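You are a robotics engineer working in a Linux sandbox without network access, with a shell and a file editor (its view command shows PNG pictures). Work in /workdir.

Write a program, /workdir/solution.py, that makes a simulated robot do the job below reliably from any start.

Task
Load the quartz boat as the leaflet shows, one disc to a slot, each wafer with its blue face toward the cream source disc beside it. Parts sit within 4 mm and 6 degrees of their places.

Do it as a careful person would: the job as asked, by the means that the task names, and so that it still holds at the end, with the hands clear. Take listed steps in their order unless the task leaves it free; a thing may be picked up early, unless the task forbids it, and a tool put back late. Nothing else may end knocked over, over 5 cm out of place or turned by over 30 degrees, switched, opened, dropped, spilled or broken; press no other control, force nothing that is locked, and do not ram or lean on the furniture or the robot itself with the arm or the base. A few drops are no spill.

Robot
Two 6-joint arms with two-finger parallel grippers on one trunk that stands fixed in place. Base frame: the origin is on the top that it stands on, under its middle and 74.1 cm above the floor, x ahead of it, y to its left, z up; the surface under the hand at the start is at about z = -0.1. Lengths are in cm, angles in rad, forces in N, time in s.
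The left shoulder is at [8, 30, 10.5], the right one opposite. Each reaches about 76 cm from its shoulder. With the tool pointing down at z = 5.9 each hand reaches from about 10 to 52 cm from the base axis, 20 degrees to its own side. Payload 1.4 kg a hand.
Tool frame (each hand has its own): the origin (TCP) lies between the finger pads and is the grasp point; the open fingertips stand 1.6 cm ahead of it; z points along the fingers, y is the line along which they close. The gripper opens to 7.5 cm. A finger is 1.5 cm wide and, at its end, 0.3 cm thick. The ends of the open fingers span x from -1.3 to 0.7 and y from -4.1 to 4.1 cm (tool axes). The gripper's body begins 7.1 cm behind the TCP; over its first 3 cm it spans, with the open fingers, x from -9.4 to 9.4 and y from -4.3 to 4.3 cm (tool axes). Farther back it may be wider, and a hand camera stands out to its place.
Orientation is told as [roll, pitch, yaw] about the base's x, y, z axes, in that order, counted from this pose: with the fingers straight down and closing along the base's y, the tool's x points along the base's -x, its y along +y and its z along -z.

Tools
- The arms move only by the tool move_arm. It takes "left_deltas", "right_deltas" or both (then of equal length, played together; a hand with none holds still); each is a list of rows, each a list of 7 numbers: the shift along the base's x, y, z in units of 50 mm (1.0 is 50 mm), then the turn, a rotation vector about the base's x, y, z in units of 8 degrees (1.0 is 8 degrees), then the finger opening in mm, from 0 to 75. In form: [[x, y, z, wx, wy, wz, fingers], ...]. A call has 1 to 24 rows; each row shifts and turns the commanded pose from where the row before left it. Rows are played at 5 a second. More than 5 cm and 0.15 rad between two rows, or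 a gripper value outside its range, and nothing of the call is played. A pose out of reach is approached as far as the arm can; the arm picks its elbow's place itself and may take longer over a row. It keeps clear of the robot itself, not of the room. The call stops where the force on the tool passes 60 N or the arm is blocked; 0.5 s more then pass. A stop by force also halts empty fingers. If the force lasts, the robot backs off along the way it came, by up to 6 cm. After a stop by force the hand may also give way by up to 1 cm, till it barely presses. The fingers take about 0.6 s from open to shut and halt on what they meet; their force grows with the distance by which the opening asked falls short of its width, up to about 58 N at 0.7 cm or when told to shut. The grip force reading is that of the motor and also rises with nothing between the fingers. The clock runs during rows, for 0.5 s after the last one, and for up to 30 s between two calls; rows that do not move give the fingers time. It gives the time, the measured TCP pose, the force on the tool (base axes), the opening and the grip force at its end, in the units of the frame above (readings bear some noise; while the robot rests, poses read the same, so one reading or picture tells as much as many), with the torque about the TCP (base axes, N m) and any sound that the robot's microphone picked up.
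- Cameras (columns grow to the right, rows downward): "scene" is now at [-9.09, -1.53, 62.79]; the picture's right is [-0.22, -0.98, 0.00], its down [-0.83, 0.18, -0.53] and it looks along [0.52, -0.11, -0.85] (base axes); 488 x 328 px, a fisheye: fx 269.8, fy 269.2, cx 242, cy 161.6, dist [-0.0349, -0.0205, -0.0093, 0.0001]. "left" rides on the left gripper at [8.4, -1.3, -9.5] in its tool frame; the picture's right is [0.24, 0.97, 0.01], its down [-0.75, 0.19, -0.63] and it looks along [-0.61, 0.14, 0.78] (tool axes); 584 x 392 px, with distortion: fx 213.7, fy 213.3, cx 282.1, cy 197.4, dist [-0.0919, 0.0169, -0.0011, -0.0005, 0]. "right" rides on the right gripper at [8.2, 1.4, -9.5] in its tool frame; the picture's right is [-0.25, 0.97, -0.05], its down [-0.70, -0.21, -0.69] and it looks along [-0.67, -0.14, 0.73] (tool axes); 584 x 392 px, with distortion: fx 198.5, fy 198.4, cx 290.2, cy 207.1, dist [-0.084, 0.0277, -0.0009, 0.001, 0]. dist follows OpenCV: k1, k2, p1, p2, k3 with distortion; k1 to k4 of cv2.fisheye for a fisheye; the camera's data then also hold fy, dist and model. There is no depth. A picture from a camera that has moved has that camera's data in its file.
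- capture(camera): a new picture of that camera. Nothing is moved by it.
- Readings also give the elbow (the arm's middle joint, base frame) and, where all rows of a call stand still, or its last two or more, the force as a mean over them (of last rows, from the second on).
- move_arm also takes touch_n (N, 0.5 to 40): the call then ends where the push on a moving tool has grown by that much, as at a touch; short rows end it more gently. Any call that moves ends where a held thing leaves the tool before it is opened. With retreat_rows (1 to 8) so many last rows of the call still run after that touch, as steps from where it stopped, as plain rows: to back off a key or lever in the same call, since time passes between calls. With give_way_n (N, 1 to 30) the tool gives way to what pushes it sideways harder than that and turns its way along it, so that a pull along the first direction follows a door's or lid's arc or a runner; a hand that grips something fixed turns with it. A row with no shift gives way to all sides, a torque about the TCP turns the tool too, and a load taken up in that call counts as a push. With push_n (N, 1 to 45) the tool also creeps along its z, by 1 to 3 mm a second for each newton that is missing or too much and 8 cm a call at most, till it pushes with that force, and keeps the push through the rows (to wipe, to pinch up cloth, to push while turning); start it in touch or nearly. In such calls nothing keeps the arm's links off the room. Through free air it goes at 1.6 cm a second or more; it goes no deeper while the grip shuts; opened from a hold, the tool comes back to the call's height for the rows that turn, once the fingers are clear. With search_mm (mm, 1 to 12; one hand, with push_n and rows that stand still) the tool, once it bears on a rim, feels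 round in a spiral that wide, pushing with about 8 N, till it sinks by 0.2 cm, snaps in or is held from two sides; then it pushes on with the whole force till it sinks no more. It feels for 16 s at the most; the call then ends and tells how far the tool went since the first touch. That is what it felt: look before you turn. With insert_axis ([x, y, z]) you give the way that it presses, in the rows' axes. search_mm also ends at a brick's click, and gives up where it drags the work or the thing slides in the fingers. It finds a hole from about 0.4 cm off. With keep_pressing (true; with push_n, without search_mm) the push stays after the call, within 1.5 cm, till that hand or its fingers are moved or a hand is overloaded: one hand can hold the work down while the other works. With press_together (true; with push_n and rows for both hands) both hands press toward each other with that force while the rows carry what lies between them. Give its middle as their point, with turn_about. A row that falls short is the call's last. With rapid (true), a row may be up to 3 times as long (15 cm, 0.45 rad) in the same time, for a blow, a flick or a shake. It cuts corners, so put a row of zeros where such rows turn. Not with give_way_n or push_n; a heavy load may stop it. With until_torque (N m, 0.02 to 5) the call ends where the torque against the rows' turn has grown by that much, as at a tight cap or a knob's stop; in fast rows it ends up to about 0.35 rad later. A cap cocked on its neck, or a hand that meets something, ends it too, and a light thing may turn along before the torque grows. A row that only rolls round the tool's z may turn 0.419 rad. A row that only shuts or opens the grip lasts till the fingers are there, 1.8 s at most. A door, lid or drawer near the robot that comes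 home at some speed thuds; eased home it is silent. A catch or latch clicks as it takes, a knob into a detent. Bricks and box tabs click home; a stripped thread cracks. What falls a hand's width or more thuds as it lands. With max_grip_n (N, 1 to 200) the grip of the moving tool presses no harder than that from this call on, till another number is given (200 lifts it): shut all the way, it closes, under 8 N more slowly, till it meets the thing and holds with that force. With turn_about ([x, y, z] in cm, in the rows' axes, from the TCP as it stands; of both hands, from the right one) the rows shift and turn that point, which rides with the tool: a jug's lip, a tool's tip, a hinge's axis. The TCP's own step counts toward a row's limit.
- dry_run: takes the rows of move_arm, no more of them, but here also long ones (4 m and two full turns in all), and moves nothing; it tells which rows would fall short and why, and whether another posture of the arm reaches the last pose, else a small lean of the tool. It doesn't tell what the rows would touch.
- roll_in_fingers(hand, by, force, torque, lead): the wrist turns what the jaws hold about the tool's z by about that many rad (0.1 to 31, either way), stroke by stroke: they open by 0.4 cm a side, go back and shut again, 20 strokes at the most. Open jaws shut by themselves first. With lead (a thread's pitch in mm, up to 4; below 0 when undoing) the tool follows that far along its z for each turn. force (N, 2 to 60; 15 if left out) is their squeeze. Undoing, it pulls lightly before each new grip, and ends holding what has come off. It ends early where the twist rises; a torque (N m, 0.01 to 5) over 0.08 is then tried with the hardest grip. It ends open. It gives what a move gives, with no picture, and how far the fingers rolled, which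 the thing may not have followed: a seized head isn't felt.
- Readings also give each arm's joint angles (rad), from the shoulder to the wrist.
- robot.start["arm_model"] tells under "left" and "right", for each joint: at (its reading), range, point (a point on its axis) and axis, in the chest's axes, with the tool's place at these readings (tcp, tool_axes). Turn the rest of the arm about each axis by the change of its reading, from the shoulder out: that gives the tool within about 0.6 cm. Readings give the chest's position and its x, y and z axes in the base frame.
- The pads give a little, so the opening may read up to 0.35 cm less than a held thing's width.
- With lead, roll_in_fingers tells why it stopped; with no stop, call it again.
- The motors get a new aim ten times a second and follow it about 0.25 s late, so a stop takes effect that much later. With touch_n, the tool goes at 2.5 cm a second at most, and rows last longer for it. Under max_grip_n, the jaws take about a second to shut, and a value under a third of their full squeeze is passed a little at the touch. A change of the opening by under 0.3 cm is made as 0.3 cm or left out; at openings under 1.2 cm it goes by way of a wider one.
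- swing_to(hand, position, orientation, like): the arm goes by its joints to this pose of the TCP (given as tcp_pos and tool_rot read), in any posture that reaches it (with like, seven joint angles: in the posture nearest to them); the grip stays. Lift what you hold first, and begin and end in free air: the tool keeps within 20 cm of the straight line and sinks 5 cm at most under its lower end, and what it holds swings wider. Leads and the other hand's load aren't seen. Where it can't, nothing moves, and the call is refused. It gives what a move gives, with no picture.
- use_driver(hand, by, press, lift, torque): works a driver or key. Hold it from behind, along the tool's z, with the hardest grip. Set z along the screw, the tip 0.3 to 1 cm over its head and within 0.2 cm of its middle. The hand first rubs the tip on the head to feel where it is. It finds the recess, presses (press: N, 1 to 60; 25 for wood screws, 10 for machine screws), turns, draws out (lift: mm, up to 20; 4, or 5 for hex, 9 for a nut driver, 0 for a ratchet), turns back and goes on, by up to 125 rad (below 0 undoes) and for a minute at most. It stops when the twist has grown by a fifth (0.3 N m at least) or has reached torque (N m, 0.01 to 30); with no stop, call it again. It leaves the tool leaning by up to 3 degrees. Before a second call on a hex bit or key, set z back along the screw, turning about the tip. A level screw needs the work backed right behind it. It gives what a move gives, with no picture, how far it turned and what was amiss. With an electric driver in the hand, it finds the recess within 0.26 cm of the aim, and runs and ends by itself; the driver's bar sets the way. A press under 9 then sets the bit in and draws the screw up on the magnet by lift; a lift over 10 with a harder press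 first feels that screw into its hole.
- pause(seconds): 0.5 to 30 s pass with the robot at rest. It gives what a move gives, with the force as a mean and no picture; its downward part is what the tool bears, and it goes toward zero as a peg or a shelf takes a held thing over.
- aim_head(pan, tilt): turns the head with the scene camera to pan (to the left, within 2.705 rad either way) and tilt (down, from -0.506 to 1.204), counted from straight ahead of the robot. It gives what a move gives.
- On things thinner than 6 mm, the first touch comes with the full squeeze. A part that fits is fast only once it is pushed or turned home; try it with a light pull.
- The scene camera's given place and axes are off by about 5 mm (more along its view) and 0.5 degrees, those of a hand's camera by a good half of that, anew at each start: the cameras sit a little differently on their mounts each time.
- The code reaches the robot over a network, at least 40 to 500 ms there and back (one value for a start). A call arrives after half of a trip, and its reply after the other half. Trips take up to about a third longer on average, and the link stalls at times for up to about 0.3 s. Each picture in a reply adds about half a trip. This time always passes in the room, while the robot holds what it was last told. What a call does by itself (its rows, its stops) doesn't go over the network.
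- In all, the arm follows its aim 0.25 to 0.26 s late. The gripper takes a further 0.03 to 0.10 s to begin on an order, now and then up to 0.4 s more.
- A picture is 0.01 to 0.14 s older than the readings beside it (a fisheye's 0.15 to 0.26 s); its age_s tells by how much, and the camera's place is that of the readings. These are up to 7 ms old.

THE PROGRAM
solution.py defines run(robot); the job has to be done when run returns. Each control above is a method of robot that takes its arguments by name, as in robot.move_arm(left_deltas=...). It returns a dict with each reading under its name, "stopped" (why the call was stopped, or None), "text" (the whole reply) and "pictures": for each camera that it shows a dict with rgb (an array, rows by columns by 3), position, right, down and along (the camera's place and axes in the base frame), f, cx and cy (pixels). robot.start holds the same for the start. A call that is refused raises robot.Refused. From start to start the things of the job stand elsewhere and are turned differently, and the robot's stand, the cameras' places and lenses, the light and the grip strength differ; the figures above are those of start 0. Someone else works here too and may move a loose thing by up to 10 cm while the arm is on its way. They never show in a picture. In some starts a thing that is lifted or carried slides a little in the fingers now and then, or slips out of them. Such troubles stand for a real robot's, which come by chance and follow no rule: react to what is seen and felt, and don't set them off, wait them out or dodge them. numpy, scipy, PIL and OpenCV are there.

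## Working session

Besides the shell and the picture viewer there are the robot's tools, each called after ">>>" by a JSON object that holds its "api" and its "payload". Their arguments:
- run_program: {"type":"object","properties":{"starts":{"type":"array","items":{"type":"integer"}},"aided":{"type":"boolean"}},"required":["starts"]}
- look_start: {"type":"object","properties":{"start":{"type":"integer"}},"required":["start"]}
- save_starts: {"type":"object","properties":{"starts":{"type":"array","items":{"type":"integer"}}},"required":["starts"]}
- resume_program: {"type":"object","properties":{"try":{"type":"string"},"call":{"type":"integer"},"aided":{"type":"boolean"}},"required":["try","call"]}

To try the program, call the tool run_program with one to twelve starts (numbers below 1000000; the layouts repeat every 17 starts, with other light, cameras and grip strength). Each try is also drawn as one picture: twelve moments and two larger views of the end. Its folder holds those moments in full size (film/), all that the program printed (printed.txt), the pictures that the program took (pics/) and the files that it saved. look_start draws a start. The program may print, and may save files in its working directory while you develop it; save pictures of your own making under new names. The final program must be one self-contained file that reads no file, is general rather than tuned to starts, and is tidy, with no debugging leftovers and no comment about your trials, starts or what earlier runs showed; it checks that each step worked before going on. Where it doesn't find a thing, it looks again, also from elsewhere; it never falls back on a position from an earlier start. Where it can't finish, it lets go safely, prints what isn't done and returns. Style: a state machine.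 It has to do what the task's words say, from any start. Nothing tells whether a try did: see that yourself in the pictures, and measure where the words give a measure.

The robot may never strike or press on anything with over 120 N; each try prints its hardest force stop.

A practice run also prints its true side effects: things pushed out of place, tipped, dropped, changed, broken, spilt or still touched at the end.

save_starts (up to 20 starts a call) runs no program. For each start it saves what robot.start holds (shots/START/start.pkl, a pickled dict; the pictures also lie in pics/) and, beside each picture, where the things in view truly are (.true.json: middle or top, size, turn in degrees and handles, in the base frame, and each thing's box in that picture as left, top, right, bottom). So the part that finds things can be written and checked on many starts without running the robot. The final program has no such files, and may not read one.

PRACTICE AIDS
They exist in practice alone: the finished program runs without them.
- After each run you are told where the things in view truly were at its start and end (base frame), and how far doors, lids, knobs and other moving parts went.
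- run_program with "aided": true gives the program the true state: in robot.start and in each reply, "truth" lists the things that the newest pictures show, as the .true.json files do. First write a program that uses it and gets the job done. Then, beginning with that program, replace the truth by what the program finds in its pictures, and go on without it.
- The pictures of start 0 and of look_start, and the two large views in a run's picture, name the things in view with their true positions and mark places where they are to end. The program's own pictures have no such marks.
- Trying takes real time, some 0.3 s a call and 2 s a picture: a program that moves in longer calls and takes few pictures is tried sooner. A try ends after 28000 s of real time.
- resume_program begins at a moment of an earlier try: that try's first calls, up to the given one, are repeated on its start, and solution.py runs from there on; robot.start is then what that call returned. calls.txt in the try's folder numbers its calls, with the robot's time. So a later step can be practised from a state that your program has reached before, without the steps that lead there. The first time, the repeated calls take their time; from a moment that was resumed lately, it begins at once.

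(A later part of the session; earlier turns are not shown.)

```bash
cd /workdir && cat src/c_view.py src/d_fit.py
```

```text
# ---------------------------------------------------------------- pictures

class View:
    """A picture with its camera's model."""

    def __init__(self, picture):
        self.picture = picture
        self.frame = pose(np.array([picture["right"], picture["down"], picture["along"]]).T, picture["position"])
        self.colour = cv2.GaussianBlur(np.asarray(picture["rgb"], np.float32), (0, 0), 0.55)
        # A step between neighbouring pixels has to be larger than this to be more than noise.
        self.grain = 1.5 + 2 * np.percentile(norm(np.diff(self.colour, axis=0)), 40) / np.sqrt(3)
        self.size = np.array(self.colour.shape[1::-1])
        self.hidden = np.zeros(self.colour.shape[:2], np.float32)

    def project(self, points):
        """Pixels of points in the camera's frame; those beyond the lens's field land far outside."""
        lens, k = self.picture, np.r_[self.picture.get("dist", ()), np.zeros(5)].tolist()
        depth = np.maximum(points[..., 2], 1e-2)
        x, y = points[..., 0] / depth, points[..., 1] / depth
        square = x * x + y * y + 1e-12
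        if lens.get("model") == "fisheye":
            angle = np.arctan(np.sqrt(square))
            gain = angle * np.polyval([*k[3::-1], 1], angle ** 2) / np.sqrt(square)
            u, v = x * gain, y * gain
        else:
            square = np.minimum(square, 3.0)
            gain = 1 + square * (k[0] + square * (k[1] + square * k[4]))
            gain += np.clip(2 * (k[2] * y + k[3] * x), -0.1, 0.1)
            u, v = x * gain + k[3] * square, y * gain + k[2] * square
        pixels = np.stack([u * lens["f"] + lens["cx"], v * lens.get("fy", lens["f"]) + lens["cy"]], -1)
        return np.clip(pixels, -5000, 5000)

    @staticmethod
    def sample(image, pixels, mode=cv2.INTER_LINEAR):
        grid = pixels.reshape(len(pixels), int(np.prod(pixels.shape[1:-1])), 2).astype(np.float32)
        values = cv2.remap(image, grid, None, mode, borderMode=cv2.BORDER_REPLICATE) if grid.size else np.zeros(0)
        return values.reshape(pixels.shape[:-1] + image.shape[2:])

    def shows(self, pixels):
        inside = ((pixels > 3) & (pixels < self.size - 4)).all(-1)
        return inside & (self.sample(self.hidden, pixels) < 0.5)

    def without(self, bodies, line_width):
        """This view less the parts that the hulls of these sets of points cover."""
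        rest = copy.copy(self)
        rest.hidden = self.hidden.copy()
        for points in bodies:
            if points[:, 2].min() > 0:
                hull = cv2.convexHull(np.round(self.project(points)).astype(np.int32))
                cv2.fillConvexPoly(rest.hidden, hull, 1.0)
                cv2.polylines(rest.hidden, [hull], True, 1.0, line_width)
        return rest


class TableMap:
    """The scene pictures laid onto the table, as how white, black and blue each spot is against it."""
    CELL = 0.5
    CORNER = np.array([-15.0, -90.0])
    SHAPE = (210, 360)

    def __init__(self, views, table, scale):
        self.table, self.scale = table, scale
        self.eye = np.mean([view.frame[:3, 3] for view in views], 0)
        self.height = table + 3.5
        self.cells = np.moveaxis(np.indices(self.SHAPE), 0, -1) * self.CELL + self.CORNER
        points = np.dstack([self.cells, np.full(self.SHAPE, self.height)])
        colour, merit = np.zeros(self.SHAPE + (3,), np.float32), np.zeros(self.SHAPE)
        for view in views:
            local = carry(invert(view.frame), points)
            pixels = view.project(local)
            central = unit(local)[..., 2] * view.shows(pixels)
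            better = central > np.maximum(merit, 0.6)
            colour[better], merit[better] = view.sample(view.colour, pixels)[better], central[better]
        middle = (merit > 0) & (abs(self.cells - (25, 0)) < (20, 35)).all(-1)
        if not middle.any():
            raise Trouble("the table is not in view")
        ratio = np.log((colour + 12) / (np.median(colour[middle], 0) + 12))
        bright = ratio.mean(2)
        white = np.clip(0.6 * np.percentile(bright[merit > 0], 90), 0.12, 0.35)
        shares = np.dstack([bright / white - 0.25, -bright / 0.5 - 0.25, ratio[..., 2] - ratio[..., 0] - 0.2])
        self.image = (np.clip(shares, 0, 1) * (merit > 0)[..., None]).astype(np.float32)

    def sketch(self, thing, place, yaw):
        """How the thing would look at a place, and the patch that it would cover."""
        half = int((thing.end + 9) / self.CELL)
        frame = hinge(2, yaw, (*place, self.table + self.scale * (FOOT + thing.stand)))
        image = np.zeros((2 * half + 1, 2 * half + 1, 4), np.float32)
        for points, tint, width in thing.strokes(carry(invert(frame), self.eye)):
            sight = carry(frame, np.array(points) * self.scale) - self.eye
            flat = (self.eye + sight * (self.height - self.eye[2]) / sight[:, 2:])[:, :2]
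            corners = np.round(((flat - place) / self.CELL + half)[:, ::-1] * 16).astype(np.int32)
            if width:
                cv2.polylines(image, [corners], False, (*tint, 1.0), max(1, int(width / self.CELL)), shift=4)
            else:
                cv2.fillConvexPoly(image, corners, (*tint, 1.0), shift=4)
        return cv2.GaussianBlur(image[..., :3], (0, 0), 0.7), image[..., 3].copy()

    def match(self, thing, place, yaw, reach):
        """Likeness, x, y and yaw of the thing's best match within reach of a place."""
        sketch, patch = self.sketch(thing, place, yaw)
        patch, steps = cv2.dilate(patch, np.ones((9, 9))), int(reach / self.CELL)
        offsets = np.arange(-steps - len(patch) // 2, steps + len(patch) // 2 + 1)
        cells = np.stack(np.meshgrid(offsets, offsets), -1) + ((place - self.CORNER) / self.CELL)[::-1]
        parts = [2 * cv2.matchTemplate(seen, drawn, cv2.TM_CCORR)
                 / (cv2.matchTemplate(seen ** 2, patch, cv2.TM_CCORR) + (drawn ** 2).sum())
                 for seen, drawn in zip(cv2.split(View.sample(self.image, cells)), cv2.split(sketch)) if drawn.any()]
        likeness = np.prod(np.maximum(parts, 0), 0) ** (1 / len(parts))
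        best = np.unravel_index(likeness.argmax(), likeness.shape)
        return float(likeness[best]), *(place + (np.array(best) - steps) * self.CELL), yaw

    def find(self, thing, places, yaws):
        """Likeness, x, y and yaw of the thing's best match around these places."""
        found = sorted(self.match(thing, np.array(place), yaw, 14) for place in places for yaw in yaws)
        return max(self.match(thing, np.array([x, y]), yaw + change, 2.5)
                   for _, x, y, yaw in found[-8:] for change in np.radians(np.arange(-6, 7, 2)))

    def erase(self, thing, place, yaw):
        """Take a thing that is accounted for off the map."""
        patch = cv2.dilate(self.sketch(thing, place, yaw)[1], np.ones((3, 3)))
        self.image *= 1 - View.sample(patch, ((self.cells - place) / self.CELL + len(patch) // 2)[..., ::-1])[..., None]


class Fit:
    """A shape's outline fitted to a picture, from a guess of its pose in the camera and that guess's spread."""

    def __init__(self, view, shape, guess, spread):
        self.view, self.shape, self.guess, self.prior = view, shape, guess, np.linalg.inv(spread)
        self.frame, self.spread = guess, spread
        self.leans = np.zeros(len(getattr(shape, "discs", ())))
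        self.count, self.support, self.surprise, self.merit = 0, 0.0, 0.0, -np.inf

    def visible(self, frame):
        marks = self.shape.marks(invert(frame)[:3, 3])
        return marks[self.view.shows(self.view.project(carry(frame, marks["point"])))]

    def search(self):
        """Promising poses within the spread, found by breeding the best of many."""
        dice, marks = np.random.default_rng(0), self.visible(self.guess)
        marks = marks[marks["kind"] != NOTCH]
        if len(marks) < 10:
            return []
        marks = marks[dice.permutation(len(marks))[:160]]
        pixels, across, _ = bearings(self.view, self.guess, marks)
        root = np.linalg.cholesky(self.spread)

        def place(draws):
            steps = draws @ root.T
            frames = self.guess @ pose(Rotation.from_rotvec(steps[:, :3]).as_matrix(), steps[:, 3:])
            return frames, self.view.project(carry(frames, marks["point"]).astype(np.float32))

        def merit(draws, slopes):
            fall = self.view.sample(slopes, place(draws)[1])
            toned, plain = dot(fall[..., :2], across), abs(dot(fall[..., 2:], across))
            answer = np.choose(marks["kind"], [toned, np.maximum(toned, 0.5 * plain), 0.6 * plain])
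            return answer.mean(1) - 0.002 * dot(draws, draws)

        stray = np.sqrt(np.mean(dot(place(dice.normal(size=(40, 6)))[1] - pixels, across) ** 2))
        crowd = int(np.clip(40 * stray ** 2, 200, 6000))
        draws = np.vstack([np.zeros(6), 1.3 * dice.normal(size=(3 * crowd, 6))])
        for blur in (2.0, 2.0, 1.6, 1.3, 1.0, 1.0):
            slopes = slope_maps(self.view, self.shape.tone, min(blur, max(stray / 2, 0.8)))
            merits = np.concatenate([merit(part, slopes) for part in np.array_split(draws, len(draws) // 1000 + 1)])
            best = draws[np.argsort(-merits)[:crowd // 20]]
            draws = np.repeat(best, 20, 0)
            draws = np.vstack([best, draws + dice.normal(size=draws.shape) * min(0.5, 1.3 * blur / stray)])
        frames, spots = place(best)
        chosen = []
        for i in range(len(best)):
            if len(chosen) < 3 and all(norm(spots[i] - spots[j]).mean() > 5 for j in chosen):
                chosen.append(i)
        return frames[chosen]

    def refine(self, frame, reaches=(5.0, 4.0, 3.0, 2.0, 1.5)):
        """Draw the outline onto the nearest edges, with standing discs free to lean."""
        prior = np.diag(np.r_[np.zeros(6), np.full(len(self.leans), np.radians(1.0) ** -2), 0.3 ** -2])
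        prior[:6, :6] = self.prior
        state = np.r_[untwist(invert(self.guess) @ frame), 0 * self.leans, 0.0]
        for reach in reaches:
            frame = self.guess @ twist(state[:6])
            marks = self.visible(frame)
            if len(marks) < 10:
                return self
            levers = (marks["slot"][:, None] == np.arange(len(self.leans))) * (marks["point"][:, 2:] - RODS[1, 1])
            marks["point"][:, 0] += levers @ state[6:-1]
            pixels, across, _ = bearings(self.view, frame, marks)
            gaps, strength = trace(self.view, frame, marks, self.shape.tone, reach)
            pull = np.stack([dot(self.view.project(carry(frame, marks["point"] + 1e-3 * axis)) - pixels, across)
                             for axis in np.eye(3)], -1) / 1e-3
            slopes = np.c_[np.cross(marks["point"], pull), pull, levers * pull[:, :1], marks["kind"] == EDGE]
            trust = np.minimum(strength / (3 * self.view.grain), 1) * np.where(marks["slot"] < 0, 0.5, 0.9) ** -2
            misses = gaps
            for _ in range(6):
                weighted = slopes.T * trust / (1 + (misses / (0.3 * reach)) ** 2) ** 1.5
                information = weighted @ slopes + prior
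                step = np.linalg.solve(information, weighted @ gaps - prior @ state)
                misses = gaps - slopes @ step
            state += step
        self.frame, self.leans = self.guess @ twist(state[:6]), state[6:-1]
        self.spread = np.linalg.inv(information)[:6, :6]
        self.marks, self.met = marks, (trust > 0) & (abs(misses) < 0.7)
        self.count, self.support = int(self.met.sum()), self.met[marks["kind"] != NOTCH].mean()
        self.surprise = state[:6] @ self.prior @ state[:6]
        self.merit = self.count * self.support - self.surprise
        return self


def locate(view, shape, guess, spread):
    """The best fit of a shape near a guessed pose."""
    def best_from(frames):
        return max((Fit(view, shape, guess, spread).refine(frame) for frame in frames), key=lambda fit: fit.merit)

    if isinstance(shape, DiscAtRack):
        view = view.without(carry(guess, shape.rivals(invert(guess)[:3, 3])), 2)
    best = best_from([guess, *Fit(view, shape, guess, spread).search()])
    if isinstance(shape, Rack) and spread[3, 3] > 0.3 ** 2:
        best = best_from([best.frame @ pose(shift=slots * PITCH * EX) for slots in (0, -1, 1)])
    return best


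def miscounted(fit):
    """Whether a rack fits its picture clearly better some slots farther along its rods."""
    spread = np.diag(np.repeat([0.003, 0.08], 3) ** 2)
    merits = [Fit(fit.view, fit.shape, frame, spread).refine(frame, (2.5, 1.5)).merit
              for frame in fit.frame @ pose(shift=np.arange(-4, 5)[:, None] * PITCH * EX)]
    return max(merits) > merits[4] + 20


def squareness(frame):
    """How squarely a camera looks at the face of a disc that has this pose in it, from 0 to 1."""
    return abs(unit(frame[:3, 3]) @ frame[:3, 0])


def slope_maps(view, tone, blur):
    """Directions in which the tone and the brightness fall, faded where they hardly do."""
    maps = []
    for weights in (tone, BRIGHT):
        rise = np.dstack(np.gradient(cv2.GaussianBlur(view.colour @ np.float32(weights), (0, 0), blur))[::-1])
        maps.append(-rise / (norm(rise)[..., None] + 8 / blur))
    return np.pad((np.dstack(maps) * (1 - view.hidden[..., None]))[1:-1, 1:-1], ((1, 1), (1, 1), (0, 0)))


def bearings(view, frame, marks):
    """Pixels of marks, the picture's directions across them, and their direction along, per cm."""
    pixels, ahead, outside = (view.project(carry(frame, marks["point"] + 0.01 * way))
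                              for way in (0, marks["along"], marks["normal"]))
    notch = (marks["kind"] == NOTCH)[:, None]
    along, outward = np.where(notch, outside, ahead) - pixels, np.where(notch, ahead, outside) - pixels
    across = unit(along)[:, ::-1] * (1, -1)
    return pixels, across * np.where(dot(across, outward) < 0, -1, 1)[:, None], along / 0.01


def trace(view, frame, marks, tone, reach):
    """How many pixels across each mark its edge lies in the picture, and how strong that edge is."""
    pixels, across, along = bearings(view, frame, marks)
    offsets = np.arange(-reach - 1, reach + 1.1, 0.5)
    width = np.where(marks["kind"] == CHANGE, 0.14, 0.25)[:, None, None] * np.linspace(-1, 1, 5)[:, None]
    grid = (pixels[:, None] + offsets[:, None] * across[:, None])[:, :, None] + (width * along[:, None])[:, None]
    colour = view.sample(view.colour, grid, cv2.INTER_CUBIC).mean(2)
    step = colour[:, :-2] - colour[:, 2:]
    fall, change = step @ tone, norm(step) / np.sqrt(3)
    answer = np.choose(marks["kind"][:, None], [fall, np.maximum(fall, 0.7 * change), change, 0])
    before, middle, after = answer[:, :-2], answer[:, 1:-1], answer[:, 2:]
    peaks = np.where((middle >= before) & (middle > after) & (middle > view.grain), middle, 0)
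    peaks *= view.shows(grid[:, 2:-2, 2])
    best = np.arange(len(marks)), (peaks ** 0.4 * np.exp(-(offsets[2:-2] / reach) ** 2)).argmax(1)
    gaps = offsets[2:-2][best[1]] + np.clip(0.25 * (after - before)[best]
                                            / np.maximum((2 * middle - before - after)[best], 1e-6), -0.5, 0.5)
    strength, notch = peaks[best], marks["kind"] == NOTCH
    if notch.any():
        spots, strength[notch] = trace_notches(view, frame, marks[notch], tone)
        gaps[notch] = dot(spots - pixels[notch], across[notch])
    return gaps, strength


def trace_notches(view, frame, marks, tone):
    """Pixels and depths of the dips that grooves make in a rod's outline."""
    offsets = np.linspace(-0.8, 0.8, 33)
    line = marks["point"][:, None] + offsets[:, None] * EX
    level = view.sample(view.colour, view.project(carry(frame, line)), cv2.INTER_CUBIC) @ tone
    first, last = level[:, :5].mean(1), level[:, -5:].mean(1)
    dip = np.linspace(first, last, len(offsets), axis=1) - level
    depth = dip.max(1)
    weight = np.maximum(dip - 0.4 * depth[:, None], 1e-9)
    square_on = abs(unit(invert(frame)[:3, 3] - marks["point"])[:, 0]) < 0.6
    sound = square_on & (depth > 6 + 0.05 * (first + last)) & (abs(first - last) < 0.6 * depth)
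    return view.project(carry(frame, marks["point"] + (weight @ offsets / weight.sum(1))[:, None] * EX)), depth * sound
```

```bash
cd /workdir && cat src/e_hand.py src/f_bench.py
```

```text
# ---------------------------------------------------------------- the robot

class Arm:
    """Kinematics and rough shape of an arm."""
    LOW = np.array([-2.5, -1.536, 0.55, -1.536, -1.35, -2.06])
    HIGH = np.array([2.5, 2.06, 3.05, 1.536, 1.35, 2.06])
    ELBOW_KINK = 0.24
    # Balls (x, y, z, radius) around upper arm, forearm, wrist and hand; fingertips last.
    BALLS = (
        np.array([[0, 0, 0, 5.5], [0, 0, 7, 4], [0, 0, 13, 4], [0, 0, 19, 4], [0, 0, 26.4, 5.5]]),
        np.array([[-5.5, 0, 5, 5], [-3.5, 0, 11, 3.8], [-2, 0, 17, 3.8], [0, 0, 25.2, 4.8]]),
        np.array([[-5.3, 0, 7.4, 4.2], [0, 0, 7.4, 3.8]]),
        np.array([[-4.4, 0, -11.5, 3.6], [8.6, 1.2, -10.2, 2.0], [8.6, -1.2, -10.2, 2.0],
                  [5.5, 0, -10.5, 1.6], [2.5, 0, -10.7, 1.6]]
                 + [[x, y, -7, 2.5] for x in (-1.3, -4.6, -8) for y in (-2.6, 2.6)]
                 + [[-4.5, 0, -4.6, 2.3], [-1.5, 0, -4.2, 2.5], [-1, 0, -1.7, 1.7], [0, 0, 0.4, 1.3]]))
    RADII = np.vstack(BALLS)[:, 3]
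    TIPS = -3

    def __init__(self, base):
        self.base = np.array(base, float)

    def frames(self, joints):
        """Poses of upper arm, forearm, wrist and tool."""
        q = np.moveaxis(joints, -1, 0)
        upper = hinge(2, q[0], self.base) @ hinge(1, q[1], 2.0 * EX)
        fore = upper @ hinge(1, q[2] - self.ELBOW_KINK, 26.4 * EZ)
        wrist = fore @ hinge(1, q[3] + self.ELBOW_KINK, 25.23 * EZ)
        tool = wrist @ hinge(0, -q[4], 7.4 * EZ) @ hinge(2, q[5]) @ pose(shift=(4.4, 0, 16.62))
        return upper, fore, wrist, tool

    def tool(self, joints):
        return self.frames(joints)[3]

    def solve(self, tool):
        """Joint angles for tool poses, and how far they keep from the joints' ends."""
        x, z = tool[..., :3, 0], tool[..., :3, 2]
        wrist = tool[..., :3, 3] - 16.62 * z - 4.4 * x - self.base
        out, spread = unit(wrist * (1, 1, 0)), norm(wrist[..., :2])
        pitch = np.arctan2(dot(z, out), z[..., 2]) % (2 * np.pi)
        far, high = spread - 2.0 - 7.4 * np.sin(pitch), wrist[..., 2] - 7.4 * np.cos(pitch)
        bend = np.arccos(np.clip((far ** 2 + high ** 2 - 26.4 ** 2 - 25.23 ** 2) / (2 * 26.4 * 25.23), -1, 1))
        shoulder = np.arctan2(far, high) - np.arctan2(25.23 * np.sin(bend), 26.4 + 25.23 * np.cos(bend))
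        elbow = bend + self.ELBOW_KINK
        unrolled = out * np.cos(pitch)[..., None] - EZ * np.sin(pitch)[..., None]
        joints = np.stack([np.arctan2(out[..., 1], out[..., 0]), shoulder, elbow, pitch - shoulder - elbow,
                           np.arcsin(np.clip(dot(z, np.cross(EZ, out)), -1, 1)),
                           np.arctan2(dot(np.cross(unrolled, x), z), dot(unrolled, x))], -1)
        margin = np.minimum(joints - self.LOW, self.HIGH - joints).min(-1)
        return joints, np.minimum(margin, (spread - 7.0) / 10)

    def balls(self, joints):
        return np.concatenate([carry(frame, balls[:, :3])
                               for frame, balls in zip(self.frames(joints), self.BALLS)], -2)

    def load(self, joints):
        """Rough torque of gravity on each joint, in N m."""
        upper, fore, wrist, tool = self.frames(joints)
        weights = np.array([0.14, 0.1, 0.08, 0.08])
        centres = np.array([carry(upper, 16 * EZ), carry(fore, 15 * EZ), carry(wrist, 4 * EZ),
                            carry(tool, (-4.4, 0, -8.6))])
        axes = [(f[:3, 3], f[:3, 1]) for f in (upper, fore, wrist)] + [(carry(wrist, 7.4 * EZ), -wrist[:3, 0])]
        torques = [weights[i:] @ (centres[i:] - point) @ np.cross(axis, EZ) for i, (point, axis) in enumerate(axes)]
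        return np.r_[0.0, torques, 0.0]


class Belief:
    """Kalman filter over what the readings do not tell: the arms' errors and the things' places."""

    def __init__(self):
        self.mean, self.cov, self.spans = np.zeros(0), np.zeros((0, 0)), {}

    def __getitem__(self, key):
        return self.mean[self.spans[key]]

    def reset(self, key, mean, sigma):
        if key not in self.spans:
            self.spans[key] = slice(len(self.mean), len(self.mean) + len(sigma))
            self.mean, self.cov = np.pad(self.mean, (0, len(sigma))), np.pad(self.cov, (0, len(sigma)))
        self.loosen(key, sigma, keep=0.0)
        self.mean[self.spans[key]] = mean

    def loosen(self, key, sigma, keep=1.0):
        span, kept = self.spans[key], np.ones(len(self.mean))
        kept[span] = keep
        self.mean *= kept
        self.cov *= np.outer(kept, kept)
        self.cov[span, span] += np.diag(np.square(sigma))

    def expect(self, model, noise):
        """The pose that model() gives, its slopes by the unknowns, and its spread."""
        guess, slopes, step = model(), np.zeros((6, len(self.mean))), 1e-5
        for i in range(len(self.mean)):
            self.mean[i] += step
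            slopes[:, i] = untwist(invert(guess) @ model()) / step
            self.mean[i] -= step
        return guess, slopes, slopes @ self.cov @ slopes.T + np.diag(np.square(noise))

    def learn(self, model, noise, frame, spread):
        """Take in a picture's fit, which has narrowed the expected pose down to this frame and spread."""
        before = self.mean.copy()
        for _ in range(2):
            guess, slopes, expected = self.expect(model, noise)
            gain = np.linalg.solve(expected, slopes @ self.cov).T
            self.mean = before + gain @ (untwist(invert(guess) @ frame) + slopes @ (self.mean - before))
        self.cov -= gain @ (expected - spread) @ gain.T
        self.cov = (self.cov + self.cov.T) / 2


class Hand:
    """An arm with its gripper and camera: what it is told, what it reads and where it truly is."""
    REST = np.array([0.0, -0.8, 2.0, 0.1, 0.0, 0.0])
    PLAY = np.radians([0.16, 0.1, 0.1, 0.14, 0.14, 0.14])

    def __init__(self, robot, belief, name, base):
        self.robot, self.belief, self.name, self.arm = robot, belief, name, Arm(base)
        self.forget_errors()
        self.reading = robot.start
        self.aim, self.opening = self.read_tool(), min(WIDE, 10 * self.width())
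        self.bracket = invert(self.aim) @ self.look().frame
        self.joints = self.arm.solve(self.aim)[0]
        self.load, self.free_lag = self.arm.load(self.joints), self.lag()
        self.disc = self.grasp = self.hold = self.way_out = None
        self.failed_in = []

    def forget_errors(self):
        self.surveyed = False
        for part, mean, sigma in (("offset", 0.0, np.radians([1.8] * 6)),
                                  ("sag", np.radians([0.05, 0.05, 0.35, 0.4]), np.radians([0.05, 0.12, 0.2, 0.2])),
                                  ("play", 0.0, self.PLAY),
                                  ("mount", 0.0, [0.006, 0.006, 0.006, 0.25, 0.25, 0.45])):
            self.belief.reset((self.name, part), mean, sigma)

    def read_tool(self):
        rotation = Rotation.from_euler("xyz", self.reading[self.name + "_tool_rot"]).as_matrix()
        return pose(rotation @ TOOL_DOWN, self.reading[self.name + "_tcp_pos"])

    def width(self):
        return self.reading[self.name + "_width"]

    def lag(self):
        return (self.aim - self.read_tool())[:3, 3]

    def held_up(self):
        """Whether the tool trails its command by more than it did in free air."""
        return norm(self.lag() - self.free_lag) > 1.1

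    def look(self):
        return View(self.robot.capture(camera=self.name)["pictures"][self.name])

    def error(self, load):
        """True joint angles less the read ones, without the play."""
        return self.belief[self.name, "offset"] + load * np.r_[0, self.belief[self.name, "sag"], 0]

    def posture(self):
        return self.joints + self.error(self.load) + self.belief[self.name, "play"]

    def tool(self):
        return self.arm.tool(self.posture())

    def mount(self):
        return self.bracket @ twist(self.belief[self.name, "mount"])

    def camera(self):
        return self.tool() @ self.mount()

    def held(self):
        """Pose of the held disc in the tool's frame."""
        return twist(self.belief[self.name, "grip"]) @ self.hold @ hinge(0, self.belief[self.name, "spin"][0])

    def wariness(self, postures):
        """Cost of postures for being like those in which a step has just failed."""
        return sum(np.exp(-(norm(postures - failed) / 0.45) ** 2) for failed in self.failed_in)

    def bodies(self):
        """Sets of points whose hulls cover the arm."""
        sphere = unit(np.array(list(itertools.product((-1, 0, 1), repeat=3))))
        balls = self.arm.balls(self.posture())[:, None] + self.arm.RADII[:, None, None] * sphere
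        fingers = [carry(self.tool(), piece) for piece in Fingers(self.width()).pieces()]
        return [*balls[:Arm.TIPS], *fingers, self.arm.base * (1, 1, 0.4) + 6 * sphere]

    def travel(self, postures, pace=0.1, opening=None):
        """Go through true postures, easing in and out, at about pace rad a row."""
        stops = np.array([self.arm.solve(self.aim)[0]] + [q - self.error(self.arm.load(q)) for q in postures])
        gone = np.r_[0, np.cumsum(abs(np.diff(stops, axis=0)).max(1) + 1e-9)]
        eased = gone[-1] * (1 - np.cos(np.linspace(0, np.pi, int(1.3 * gone[-1] / pace) + 3)[1:])) / 2
        path = np.stack([np.interp(eased, gone, joint) for joint in stops.T], -1)
        self.play(self.arm.tool(path), opening)
        if norm(self.lag()) > 3.0:
            self.aim = self.read_tool()
        self.free_lag = self.lag()

    def nudge(self, goal, reach=0.4, gain=1.0):
        """Move straight from where the tool truly is toward a pose nearby, by reach cm a row."""
        self.play(between(self.aim, self.aim @ twist(gain * untwist(invert(self.tool()) @ goal)), reach, reach / 20))

    def open(self, opening):
        self.play([self.aim], opening)

    def take(self, disc, hold):
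        """Shut on a disc that has this pose in the tool's frame."""
        self.play([self.aim] * 3, SHUT)
        self.disc, self.hold = disc, hold
        self.belief.reset((self.name, "grip"), 0.0, [0.006, 0.015, 0.006, 0.15, 0.04, 0.15])
        self.belief.reset((self.name, "spin"), 0.0, [0.035])

    def release(self, opening):
        self.open(opening)
        self.disc = None

    def play(self, aims, opening=None):
        self.opening = self.opening if opening is None else opening
        steps = [self.aim]
        for aim in aims:
            steps += between(steps[-1], aim, 4.5, 0.14)
        for first in range(0, len(steps) - 1, 24):
            part = steps[first:first + 25]
            rows = [[*(b - a)[:3, 3] / 5, *np.degrees(untwist(b @ invert(a))[:3]) / 8, self.opening]
                    for a, b in zip(part, part[1:])]
            self.note(self.robot.move_arm(**{self.name + "_deltas": np.array(rows).tolist()}))
            self.aim = part[-1]
            halted = self.reading["stopped"] or next((key for key in self.reading if "out of reach" in key), None)
            if halted:
                self.aim = self.read_tool()
                raise Trouble(f"the {self.name} arm was halted ({halted})")

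    def note(self, reading):
        self.reading = reading
        joints = self.arm.solve(self.read_tool())[0]
        keep = 0.85 * np.exp(-norm(joints - self.joints) / 0.5)
        self.belief.loosen((self.name, "play"), self.PLAY * np.sqrt(1 - keep ** 2), keep)
        self.joints, self.load = joints, self.arm.load(joints)


# ---------------------------------------------------------------- the work place

class Bench:
    """All that is known of the work place, and the ways to find out more."""
    RACK_NOISE = np.repeat([0.0015, 0.015], 3)
    FACE_ON_NOISE = np.repeat([0.004, 0.02], 3)
    EDGE_ON_NOISE = np.array([0.04, 0.004, 0.004, 0.02, 0.25, 0.25])
    FINGER_NOISE = np.repeat([0.005, 0.05], 3)
    # How far a rack may be shoved, a disc may slide in the fingers, and a disc may stand off its seat.
    SHOVE = np.array([0.25, 0.25, 0.02])
    SLIDE = np.array([0.003, 0.06, 0.003, 0.3, 0.0, 0.3])
    SLACK = np.array([0.08, 0.02, 0.015, 0.1, 0.04, 0.04])

    def __init__(self, robot):
        self.robot, self.belief = robot, Belief()
        self.hands = [Hand(robot, self.belief, name, (6.0, y, 10.5)) for name, y in (("left", 30.0), ("right", -30.0))]
        self.boat = Rack("boat", [None] * len(LEAFLET_SLOTS), stand=PLATE)
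        self.cassettes = [Rack("blue cassette", [SOURCE] * 5, BLUISH), Rack("white cassette", [WAFER] * 6)]
        self.racks, self.leaflet, self.last_seen = [self.boat, *self.cassettes], Leaflet(), {}
        self.belief.reset("scale", 0.98, [0.04])
        self.belief.reset("table", 0.0, [0.8])

    @property
    def scale(self):
        return self.belief["scale"][0]

    @property
    def table(self):
        return self.belief["table"][0]

    def other(self, hand):
        return self.hands[hand is self.hands[0]]

    def frame(self, thing):
        x, y, yaw = self.belief[thing.name]
        return hinge(2, yaw, (x, y, self.table + self.scale * (FOOT + thing.stand)))

    def nominal(self, frame):
        return pose(frame[:3, :3], frame[:3, 3] / self.scale)

    def seat(self, rack, slot, disc):
        seat = rack.seat(slot, disc)
        return self.frame(rack) @ pose(seat[:3, :3], seat[:3, 3] * self.scale)

    # ---- free space

    def room(self, points):
        """Distance from points to the things, to the head's pole and to the bounds of the work space."""
        x, y, z = np.moveaxis(points, -1, 0)
        places = np.array([self.belief[rack.name][:2] for rack in self.racks])
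        gaps = [z - self.table, np.hypot(x + 0.14 * z, y) - 5.5, places[:, 0].max() + 22 - x,
                max(47, places[:, 1].max() + 22) - y, y - min(-47, places[:, 1].min() - 22)]
        for rack in self.racks:
            x, y, z = np.moveaxis(carry(invert(self.frame(rack)), points), -1, 0) / self.scale
            along, handle = abs(x) - rack.end, 4.5 if rack is self.boat else 0.6
            gaps.append(self.scale * box_distance(along - handle, abs(y) - 5.6, z + 1.3))
            gaps.append(self.scale * box_distance(along + 1.2, np.hypot(y, z) - RADIUS))
        board = self.leaflet
        x, y, z = np.moveaxis(carry(invert(self.frame(board)), points), -1, 0)
        gaps.append(box_distance(abs(x) - board.end, 0.94 * (board.slope * z - y), z - board.height) - 1.0)
        return np.min(gaps, 0)

    def shape(self, hand, postures, laden):
        """Centres and radii of balls around an arm and, if laden, around the disc that it holds."""
        centres, radii = hand.arm.balls(postures), hand.arm.RADII
        if laden and hand.disc:
            rim = carry(hand.arm.tool(postures) @ hand.held(), ring(RADIUS * self.scale - 0.5, 14))
            return np.concatenate([centres, rim], -2), np.r_[radii, np.full(14, 0.7)]
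        return centres, radii

    def clearance(self, hand, postures, others=Hand.REST, laden=False, tips=True):
        """Least gap around an arm in these postures, while the other arm has its own."""
        centres, radii = self.shape(hand, postures, laden)
        if not tips:
            centres, radii = centres[..., :Arm.TIPS, :], radii[:Arm.TIPS]
        rivals = self.shape(self.other(hand), others, laden)
        bases = np.array([each.arm.base * (1, 1, 0.4) for each in self.hands]), np.full(2, 7.7)
        upper, rest = (centres[..., :5, :], radii[:5]), (centres[..., 3:, :], radii[3:])
        gripper = centres[..., 11:, :], radii[11:]
        return np.min([(self.room(rest[0]) - rest[1]).min(-1), ball_gap(rest, rivals),
                       ball_gap(gripper, bases), ball_gap(gripper, upper)], 0)

    def headroom(self, hand, postures):
        """How far an arm and its disc stay above the top of a rack, wherever that may have been put."""
        centres, radii = self.shape(hand, postures, laden=True)
        return (centres[..., 5:, 2] - radii[5:]).min(-1) - self.table - self.scale * (FOOT + RADIUS)

    # ---- looking

    def find_things(self):
        """Find the racks and the leaflet roughly with the scene camera; those that do not show are returned."""
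        things, views = [self.boat, self.leaflet, *self.cassettes], []
        for pan in (0.55, -0.55, 0.0):
            self.robot.aim_head(pan=pan, tilt=0.98)
            view = View(self.robot.capture(camera="scene")["pictures"]["scene"])
            views.append(view.without([carry(invert(view.frame), body)
                                       for hand in self.hands for body in hand.bodies()], 5))
        table, missing = TableMap(views, self.table, self.scale), []
        for thing in things:
            likeness, *place = self.find(table, thing)
            if likeness > 0.45:
                self.belief.reset(thing.name, place, [1.0, 1.0, 0.035] if thing is self.boat else [1.3, 1.3, 0.12])
                table.erase(thing, np.array(place[:2]), place[2])
            elif thing is self.boat:
                return things
            else:
                missing.append(thing)
        return missing

    def find(self, table, thing):
        """The best match of a thing: near where a hand last saw it, behind the boat, or anywhere."""
        turns = np.radians(np.arange(-40, 41, 10))
        if thing in self.last_seen:
            return table.find(thing, [self.last_seen[thing][:2]], self.last_seen[thing][2] + turns)
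        if thing is self.leaflet:
            behind = carry(self.frame(self.boat), [(-10, 18, 0), (10, 18, 0)])[:, :2]
            return table.find(thing, behind, self.belief[self.boat.name][2] + turns)
        anywhere = itertools.product((17.0, 42.0), np.arange(-50.0, 51, 25))
        return table.find(thing, anywhere, np.radians(np.arange(-180, 0, 10)))

    def look(self, hand, depth=np.inf):
        """A picture from a hand's camera, less its fingers and what of the other arm is nearer than depth."""
        fingers = [carry(invert(hand.mount()), piece) for piece in Fingers(hand.width()).pieces()]
        other = [carry(invert(hand.camera()), body) for body in self.other(hand).bodies()]
        return hand.look().without(fingers, 7).without([body for body in other if norm(body).mean() < depth], 5)

    def sight(self, view, shape, model, noise, jump=None, least_support=0.42):
        """Fit a shape to a picture where the model expects it, or where a jump has put it, and learn from the fit."""
        guess, slopes, spread = self.belief.expect(model, noise)
        fit = near = locate(view, shape, guess, spread)
        if jump and near.merit < 0.8 * near.count:
            key, sigma = jump
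            effect = slopes[:, self.belief.spans[key]] * sigma
            far = locate(view, shape, guess, spread + effect @ effect.T)
            fit = far if far.merit > near.merit + 8 else near
        if fit.support < least_support or fit.count < 18 or fit.surprise > 25:
            return None
        if fit is not near:
            self.belief.loosen(*jump)
        self.belief.learn(model, noise, fit.frame, fit.spread)
        return fit

    def sight_fingers(self, hand, view):
        return self.sight(View(view.picture), Fingers(hand.width()), lambda: invert(hand.mount()),
                          self.FINGER_NOISE, least_support=0.6)

    def sight_rack(self, hand, view, rack):
        rims = np.vstack([ring(RADIUS * self.scale, 24) + side * EX for side in (-0.2, 0.2)])
        view = view.without([carry(invert(hand.camera()) @ holder.tool() @ holder.held(), rims)
                             for holder in self.hands if holder.disc], 9)
        self.belief.loosen(rack.name, 0.02 * self.SHOVE)
        fit = self.sight(view, rack, lambda: self.nominal(invert(hand.camera()) @ self.frame(rack)),
                         self.RACK_NOISE, (rack.name, self.SHOVE))
        if fit and miscounted(fit):
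            raise Trouble(f"the {rack.name} has been moved")
        if fit:
            self.last_seen[rack] = self.belief[rack.name].copy()
            for slot in rack.filled():
                rack.discs[slot].lean += fit.leans[slot]
        return fit

    def sight_disc(self, hand, view, holder, rack=None):
        """Measure with a hand's camera how a disc lies in its own fingers or in the other hand's."""
        def frame():
            return holder.tool() @ holder.held()

        def model():
            return self.nominal(invert(hand.camera()) @ frame())

        shape = DiscAtRack(holder.disc, rack, self.nominal(invert(self.frame(rack)) @ frame())) if rack else holder.disc
        grip = holder.name, "grip"
        self.belief.loosen(grip, 0.1 * self.SLIDE + [0.002, 0, 0.002, 0, 0, 0])
        if squareness(model()) > 0.3:
            return self.sight(view, shape, model, self.FACE_ON_NOISE, (grip, self.SLIDE))
        return (self.sight(view, shape, model, self.EDGE_ON_NOISE)
                or self.sight(view, shape, model, self.EDGE_ON_NOISE, (grip, self.SLIDE)))

    def sees_disc(self, hand, holder, rack=None):
        """Whether a new picture from a hand's camera shows the disc in the holder's fingers."""
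        depth = norm((holder.tool() @ holder.held() - hand.camera())[:3, 3]) + RADIUS
        return bool(self.sight_disc(hand, self.look(hand, depth), holder, rack))

    def holds(self, hand, rack=None):
        return self.sees_disc(hand, hand, rack)

    def examine(self, fit, slot, disc):
        """How well a picture of a rack bears out a disc in a slot, the spin that it shows, and that spin's weight."""
        seat = fit.shape.seat(slot, disc)
        own = locate(fit.view, DiscAtRack(disc, fit.shape, seat, slot), fit.frame @ seat, np.diag(self.SLACK ** 2))
        spin = disc.spin + disc.facing * untwist(invert(own.guess) @ own.frame)[0]
        return own.support, spin, min(squareness(own.guess), 0.5) ** 4 / own.spread[0, 0] + 1e-9

    @staticmethod
    def face_colour(fit, slot):
        """How well a picture shows a face of a slot's disc, which face, and its colour as a share of white."""
        view, rack, eye = fit.view, fit.shape, invert(fit.frame)[:3, 3]
        face = np.vstack([ring(radius, 48) for radius in (3.6, 4.0, 4.4)])
        points = face[face[:, 2] > -1] + rack.slot_x[slot] * EX
        pixels = view.project(carry(fit.frame, points))
        square = abs(unit(eye - points)[:, 0])
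        seen = rack.in_sight(eye, points, slot) & view.shows(pixels) & (square > 0.25)
        if seen.sum() >= 4:
            white = np.percentile(view.colour[::4, ::4], 90, (0, 1))
            colour = np.median(view.sample(view.colour, pixels[seen]), 0) / white
            yield norm((square / norm(eye - points))[seen]), int(np.sign(eye[0] - points[0, 0])), tuple(colour)

    def recognise(self, fits, rack, slot):
        """The disc that several pictures of a rack show in a slot, or None; one put into the boat keeps its kind."""
        faces = {side: colour for _, side, colour in sorted(face for fit in fits for face in self.face_colour(fit, slot))}
        if not faces:
            raise Trouble(f"slot {slot + 1} of the {rack.name} is out of sight")
        blueness = {-1: 0.15, 1: 0.15}
        blueness.update({side: (blue - red) / (blue + red + 0.1) for side, (red, _, blue) in faces.items()})
        bluer, before = max(blueness, key=blueness.get), rack.discs[slot]
        if before and rack is self.boat:
            kind = before.kind
        else:
            kind = WAFER if blueness[bluer] > 0.21 else SOURCE if np.mean(list(faces.values())) > 0.36 else BAFFLE
        disc = Disc(kind, bluer if kind == WAFER else 1, lean=before.lean if before else 0.0)
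        support, spin, weight = np.array([self.examine(fit, slot, disc) for fit in fits]).T
        disc.spin = np.average(spin, weights=weight) if disc.kind == WAFER else 0.0
        return disc if np.median(support) > 0.5 else None
```

```bash
cd /workdir && cat src/g_plan.py
```

```text
# ---------------------------------------------------------------- planning

# A grasp is one of STEPS places around a disc's rim, with the tool's y along or against the disc's x.
STEPS = 72
GRASP_STEP, GRASP_SIDE = np.tile(np.arange(STEPS), 2), np.repeat([1, -1], STEPS)
BACK_OFF = pose(shift=-5.5 * EZ)
LIFT = 3.0


def grasp_poses(disc, scale):
    """The tool's pose in the disc's frame for each grasp."""
    angle = GRASP_STEP * 2 * np.pi / STEPS
    reach = (disc.radius(angle) * scale - BITE)[:, None] * EZ
    return hinge(0, angle) @ hinge(2, -GRASP_SIDE * np.pi / 2, reach) @ pose(TOOL_DOWN)


def unease(margin, gap):
    """Cost of a posture that keeps this far from the joints' ends and from things."""
    mild = 10 * np.maximum(0.4 - margin, 0) ** 2 + 0.4 * np.maximum(2.8 - gap, 0)
    steep = 60 * np.maximum(0.1 - margin, 0) + 6 * np.maximum(1.7 - gap, 0)
    return np.where((margin > 0.02) & (gap > 0.9), mild + steep, np.inf)


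def way_out(rack_frame, centre, bearing, roll, lean):
    """Motions that lift a disc out of its grooves and draw it clear of its neighbours, leaning about its foot."""
    share = np.linspace(0, 1, 4)
    far = 12.0 * np.array([0, np.sin(bearing), np.cos(bearing)])
    home, foot = pose(rack_frame[:3, :3], centre), RODS[1, 1] * EZ
    lifted = hinge(1, lean * share ** 1.5, np.linspace(LIFT * EZ, far, 4) + foot)
    return home @ lifted @ hinge(0, roll * share, -foot) @ invert(home)


class Planner:
    """Chooses viewpoints, grasps, hand-overs and the ways between them."""
    WAYS = np.radians([*itertools.product((0, -20, 20, -40, 40, -60, 60), (0, -15, 15, -30, 30), [0]),
                       *itertools.product((0, -30, 30), [0], (-12, 12, -24, 24))])

    def __init__(self, bench):
        self.bench, self.meetings, self.dice = bench, {}, np.random.default_rng(1)

    def go(self, hand, goal, opening=None):
        """Move an arm to a posture by a free way."""
        hand.travel(self.route(hand, goal), 0.08 if hand.disc else 0.12, opening)

    def rest(self, hand):
        if norm(hand.posture() - Hand.REST) > 0.2:
            self.go(hand, Hand.REST)

    def go_alone(self, hand, goal, opening=None):
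        self.rest(self.bench.other(hand))
        self.go(hand, goal, opening)

    def route(self, hand, goal):
        bench, start, others = self.bench, hand.posture(), self.bench.other(hand).posture()

        def gaps(postures):
            return np.stack([bench.clearance(hand, postures, others, laden=True), bench.headroom(hand, postures) + 2], -1)

        def free(first, last, berth):
            line = np.linspace(first, last, 20)
            need = np.minimum(berth, (at_ends + 5 * abs(line[..., None, :] - ends).max(-1, keepdims=True)).min(-2))
            solved, margin = hand.arm.solve(hand.arm.tool(line))
            return ((gaps(line) > need).all(-1) & (abs(solved - line).max(-1) < 0.01) & (margin > -0.05)).all(0)

        ends = np.array([start, goal])
        at_ends = gaps(ends) - (0.4, 1.5)
        for berth in (4.5, 3.0, 1.5):
            if free(start, goal, berth):
                return [goal]
            vias = start + self.dice.uniform(-0.1, 1.1, (300, 1)) * (goal - start)
            vias += self.dice.uniform(0, 1, (300, 1)) * (Hand.REST - vias) * (0, 1, 1, 1, 0.5, 0.5)
            vias = np.clip(vias + self.dice.normal(0, 0.2, vias.shape), Arm.LOW + 0.15, Arm.HIGH - 0.15)
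            vias = vias[gaps(vias).min(-1) > berth][:120]
            firsts, lasts = vias[free(start, vias, berth)], vias[free(vias, goal, berth)]
            length = (norm(firsts - start)[:, None] + 1.2 * norm(firsts[:, None] - lasts) + norm(lasts - goal))
            for i, j in zip(*np.unravel_index(np.argsort(length, None)[:200], length.shape)):
                if free(firsts[i], lasts[j], berth):
                    return [firsts[i], lasts[j], goal]
        raise Trouble(f"no free way for the {hand.name} arm")

    def viewpoints(self, hand, target, size, berth):
        """Postures in which the hand's camera has a target beside its fingers: cost, posture and bearing."""
        around, down, roll, lean, beyond = np.array(list(itertools.product(
            np.radians(np.arange(0, 360, 15)), np.radians([15, 28, 40, 52, 64]),
            np.radians(np.arange(-90, 91, 30)), (0.15, 0.3, 0.42), (14, 17, 21, 28)))).T
        eyes = target @ hinge(2, around) @ hinge(1, down) @ pose(TOOL_DOWN, (beyond + 0.8 * size)[:, None] * EZ)
        tools = eyes @ hinge(2, roll + np.pi) @ hinge(1, lean) @ pose(shift=-hand.mount()[:3, 3])
        postures, margin = hand.arm.solve(tools)
        good = np.flatnonzero(margin > 0.12)
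        good = good[self.bench.headroom(hand, postures[good]) > 1.0]
        good = good[self.bench.clearance(hand, postures[good], laden=True) > berth]
        cost = np.maximum(0.3 - margin, 0) + 0.03 * abs(beyond - 17) + 0.05 * abs(roll) + abs(lean - 0.3)
        cost += self.dice.uniform(0, 0.1, len(cost)) + hand.wariness(postures)
        return cost[good], postures[good], unit(carry(invert(target), eyes[good, :3, 3]))

    def watchpoint(self, hand, others):
        """The posture from which a hand best sees the face of a disc that the other arm takes through its postures."""
        bench, holder = self.bench, self.bench.other(hand)
        first, last = holder.arm.tool(others[[0, -1]]) @ holder.held()
        costs, postures, bearings = self.viewpoints(hand, shifted(first, 2 * EZ), RADIUS, 3.5)
        gap = np.min([bench.clearance(hand, postures, posture, laden=True) for posture in others], 0)
        eyes = carry(hand.arm.tool(postures), hand.mount()[:3, 3])
        to_first = np.linspace(eyes, first[:3, 3] + 2 * EZ, 8, axis=1)[:, :6], np.linspace(1, 4, 6)
        to_last = np.linspace(eyes, last[:3, 3], 8, axis=1), np.linspace(0, RADIUS, 8)
        tips = hand.arm.balls(postures)[:, Arm.TIPS:], Arm.RADII[Arm.TIPS:]
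        costs += 4 * np.maximum(0.75 - abs(bearings[:, 0]), 0)
        costs += 0.3 * np.maximum(1 - ball_gap(to_first, bench.shape(holder, others[0], laden=False)), 0)
        costs += 0.1 * np.maximum(-ball_gap(to_last, tips), 0)
        return postures[np.where(gap > 3.5, costs, np.inf).argmin()] if (gap > 3.5).any() else Hand.REST

    def bare_spot(self, hand):
        """Postures over and at a free spot of the table, where the hand's disc touches down as flat as it can."""
        bench = self.bench
        tools = hand.arm.tool(self.dice.uniform(Arm.LOW, Arm.HIGH, (20000, 6)))
        discs = tools @ hand.held()
        rims = carry(discs, ring(RADIUS * bench.scale, 24))
        down = pose(shift=(bench.table + 0.2 - rims[..., 2].min(1))[:, None] * EZ) @ tools
        postures, margin = hand.arm.solve(np.array([shifted(down, 10 * EZ), down]))
        spots = discs[:, :3, 3] * (1, 1, 0) + (bench.table + 8) * EZ
        fine = (margin > 0.15).all(0) & (bench.clearance(hand, postures) > 1.0).all(0)
        fine &= (bench.room(spots) > 7.9) & (abs(spots[:, :2] - (25, 0.65 * hand.arm.base[1])) < (15, 27)).all(1)
        if not fine.any():
            raise Trouble("no free spot on the table")
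        return postures[:, (abs(discs[:, 2, 0]) - 0.05 * norm(postures[0] - Hand.REST) + 2 * fine).argmax()]

    def ports(self, hand, rack, slot, disc):
        """Cost of each grasp on a disc in a slot, and the best way out with it."""
        bench = self.bench
        seat = bench.seat(rack, slot, disc)
        tools = seat @ grasp_poses(disc, bench.scale)
        postures, margin = hand.arm.solve(tools)
        costs = unease(margin, bench.clearance(hand, postures, tips=False)) + hand.wariness(postures)
        camera_height = unit(carry(tools, hand.mount()[:3, 3]) - seat[:3, 3])[:, 2]
        costs += 4 * np.maximum(0.55 - camera_height, 0) ** 2 + np.where(tools[:, 2, 2] < -0.4, 0, np.inf)
        motions = np.array([way_out(bench.frame(rack), seat[:3, 3], *way) for way in self.WAYS])
        ways = np.zeros((len(tools), 3))
        for grasp in np.flatnonzero(np.isfinite(costs)):
            postures, margin = hand.arm.solve(motions @ tools[grasp])
            extra = 0.4 * unease(margin, bench.clearance(hand, postures, tips=False)).max(1)
            extra += norm(self.WAYS * (0.1, 0.1, 0.6))
            costs[grasp] += extra.min()
            ways[grasp] = self.WAYS[extra.argmin()]
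        return costs, ways

    @staticmethod
    def meeting_key(left, right):
        """The right hand's grasp as counted from the left hand's."""
        apart = GRASP_SIDE[left] * (GRASP_STEP[right] - GRASP_STEP[left]) % STEPS
        return apart + STEPS * (GRASP_SIDE[left] != GRASP_SIDE[right])

    def plan_meetings(self):
        """For each pair of grasps, the easiest postures in which both hands have the disc."""
        bench, grasps = self.bench, grasp_poses(Disc(SOURCE), self.bench.scale)
        centres = np.array(list(itertools.product((24, 30, 36), (-8, 0, 8), (23, 29, 35))))
        options = []
        for yaw, tilt in itertools.product(np.radians(np.arange(0, 360, 30)), np.radians([0, -35, 35, -70, 70])):
            tools = (hinge(2, yaw, centres) @ hinge(1, tilt))[:, None] @ grasps
            costs, postures = [], []
            for hand in bench.hands:
                joints, margin = hand.arm.solve(np.array([tools, tools @ BACK_OFF]))
                gap, good = np.zeros(margin.shape[1:]), margin.min(0) > 0.12
                gap[good] = (bench.room(hand.arm.balls(joints[:, good])) - Arm.RADII)[..., 3:].min((0, 2))
                costs.append(unease(margin.min(0) - 0.1, gap - 2.5) + hand.wariness(joints[0]))
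                postures.append(joints[0])
            both = costs[0][:, :STEPS, None] + costs[1][:, None] + 0.1 * abs(tilt)
            place, left, right = np.nonzero(np.isfinite(both))
            options.append(np.c_[self.meeting_key(left, right), both[place, left, right],
                                 postures[0][place, left], postures[1][place, right]].astype(np.float32))
        options = np.vstack(options)
        options = options[np.argsort(options[:, 1], kind="stable")]
        self.meetings = {}
        for key in range(2 * STEPS):
            best = options[options[:, 0] == key][:150].astype(float)
            gap = bench.clearance(bench.hands[0], best[:, 2:8], best[:, 8:], tips=False)
            costs = 1.5 + best[:, 1] + unease(1.0, gap)
            if np.isfinite(costs).any():
                self.meetings[key] = costs.min(), best[costs.argmin(), 2:].reshape(2, 6)


class Errand:
    """What it costs to bring a disc into a slot, from each grasp of either hand."""

    def __init__(self, planner, rack, slot, wanted):
        self.rack, self.slot, self.wanted = rack, slot, wanted
        left, right = hands = planner.bench.hands
        self.ports = {hand: planner.ports(hand, rack, slot, wanted) for hand in hands}
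        self.direct = {hand: costs if wanted.kind == WAFER else np.full(len(costs), costs.min())
                       for hand, (costs, _) in self.ports.items()}
        grasps = np.arange(2 * STEPS)
        passing = np.array([planner.meetings.get(key, [np.inf])[0] for key in grasps])
        passing = passing[planner.meeting_key(grasps[:, None], grasps)]
        self.passing, self.to_go = {left: passing, right: passing.T}, dict(self.direct)
        for giver, taker in [(left, right), (right, left)] * 3:
            self.to_go[giver] = np.minimum(self.direct[giver], (self.passing[giver] + self.to_go[taker]).min(1))

    def next_grasp(self, giver, taker):
        """The grasp with which the other hand should take over, or None if the disc can go straight in."""
        costs = self.passing[giver][giver.grasp] + self.to_go[taker]
        return None if self.direct[giver][giver.grasp] <= costs.min() else int(costs.argmin())


def wanted_disc(slot):
    """The disc that the leaflet shows in a slot of the boat."""
    kind = LEAFLET_SLOTS[slot]
    return Disc(kind, -1 if kind == WAFER and LEAFLET_SLOTS[slot - 1] == SOURCE else 1)


def as_wanted(slot, disc):
    wanted = wanted_disc(slot)
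    return (disc is not None and (disc.kind, disc.facing) == (wanted.kind, wanted.facing)
            and max(abs(disc.spin), abs(disc.lean)) < np.radians(3.5))
```

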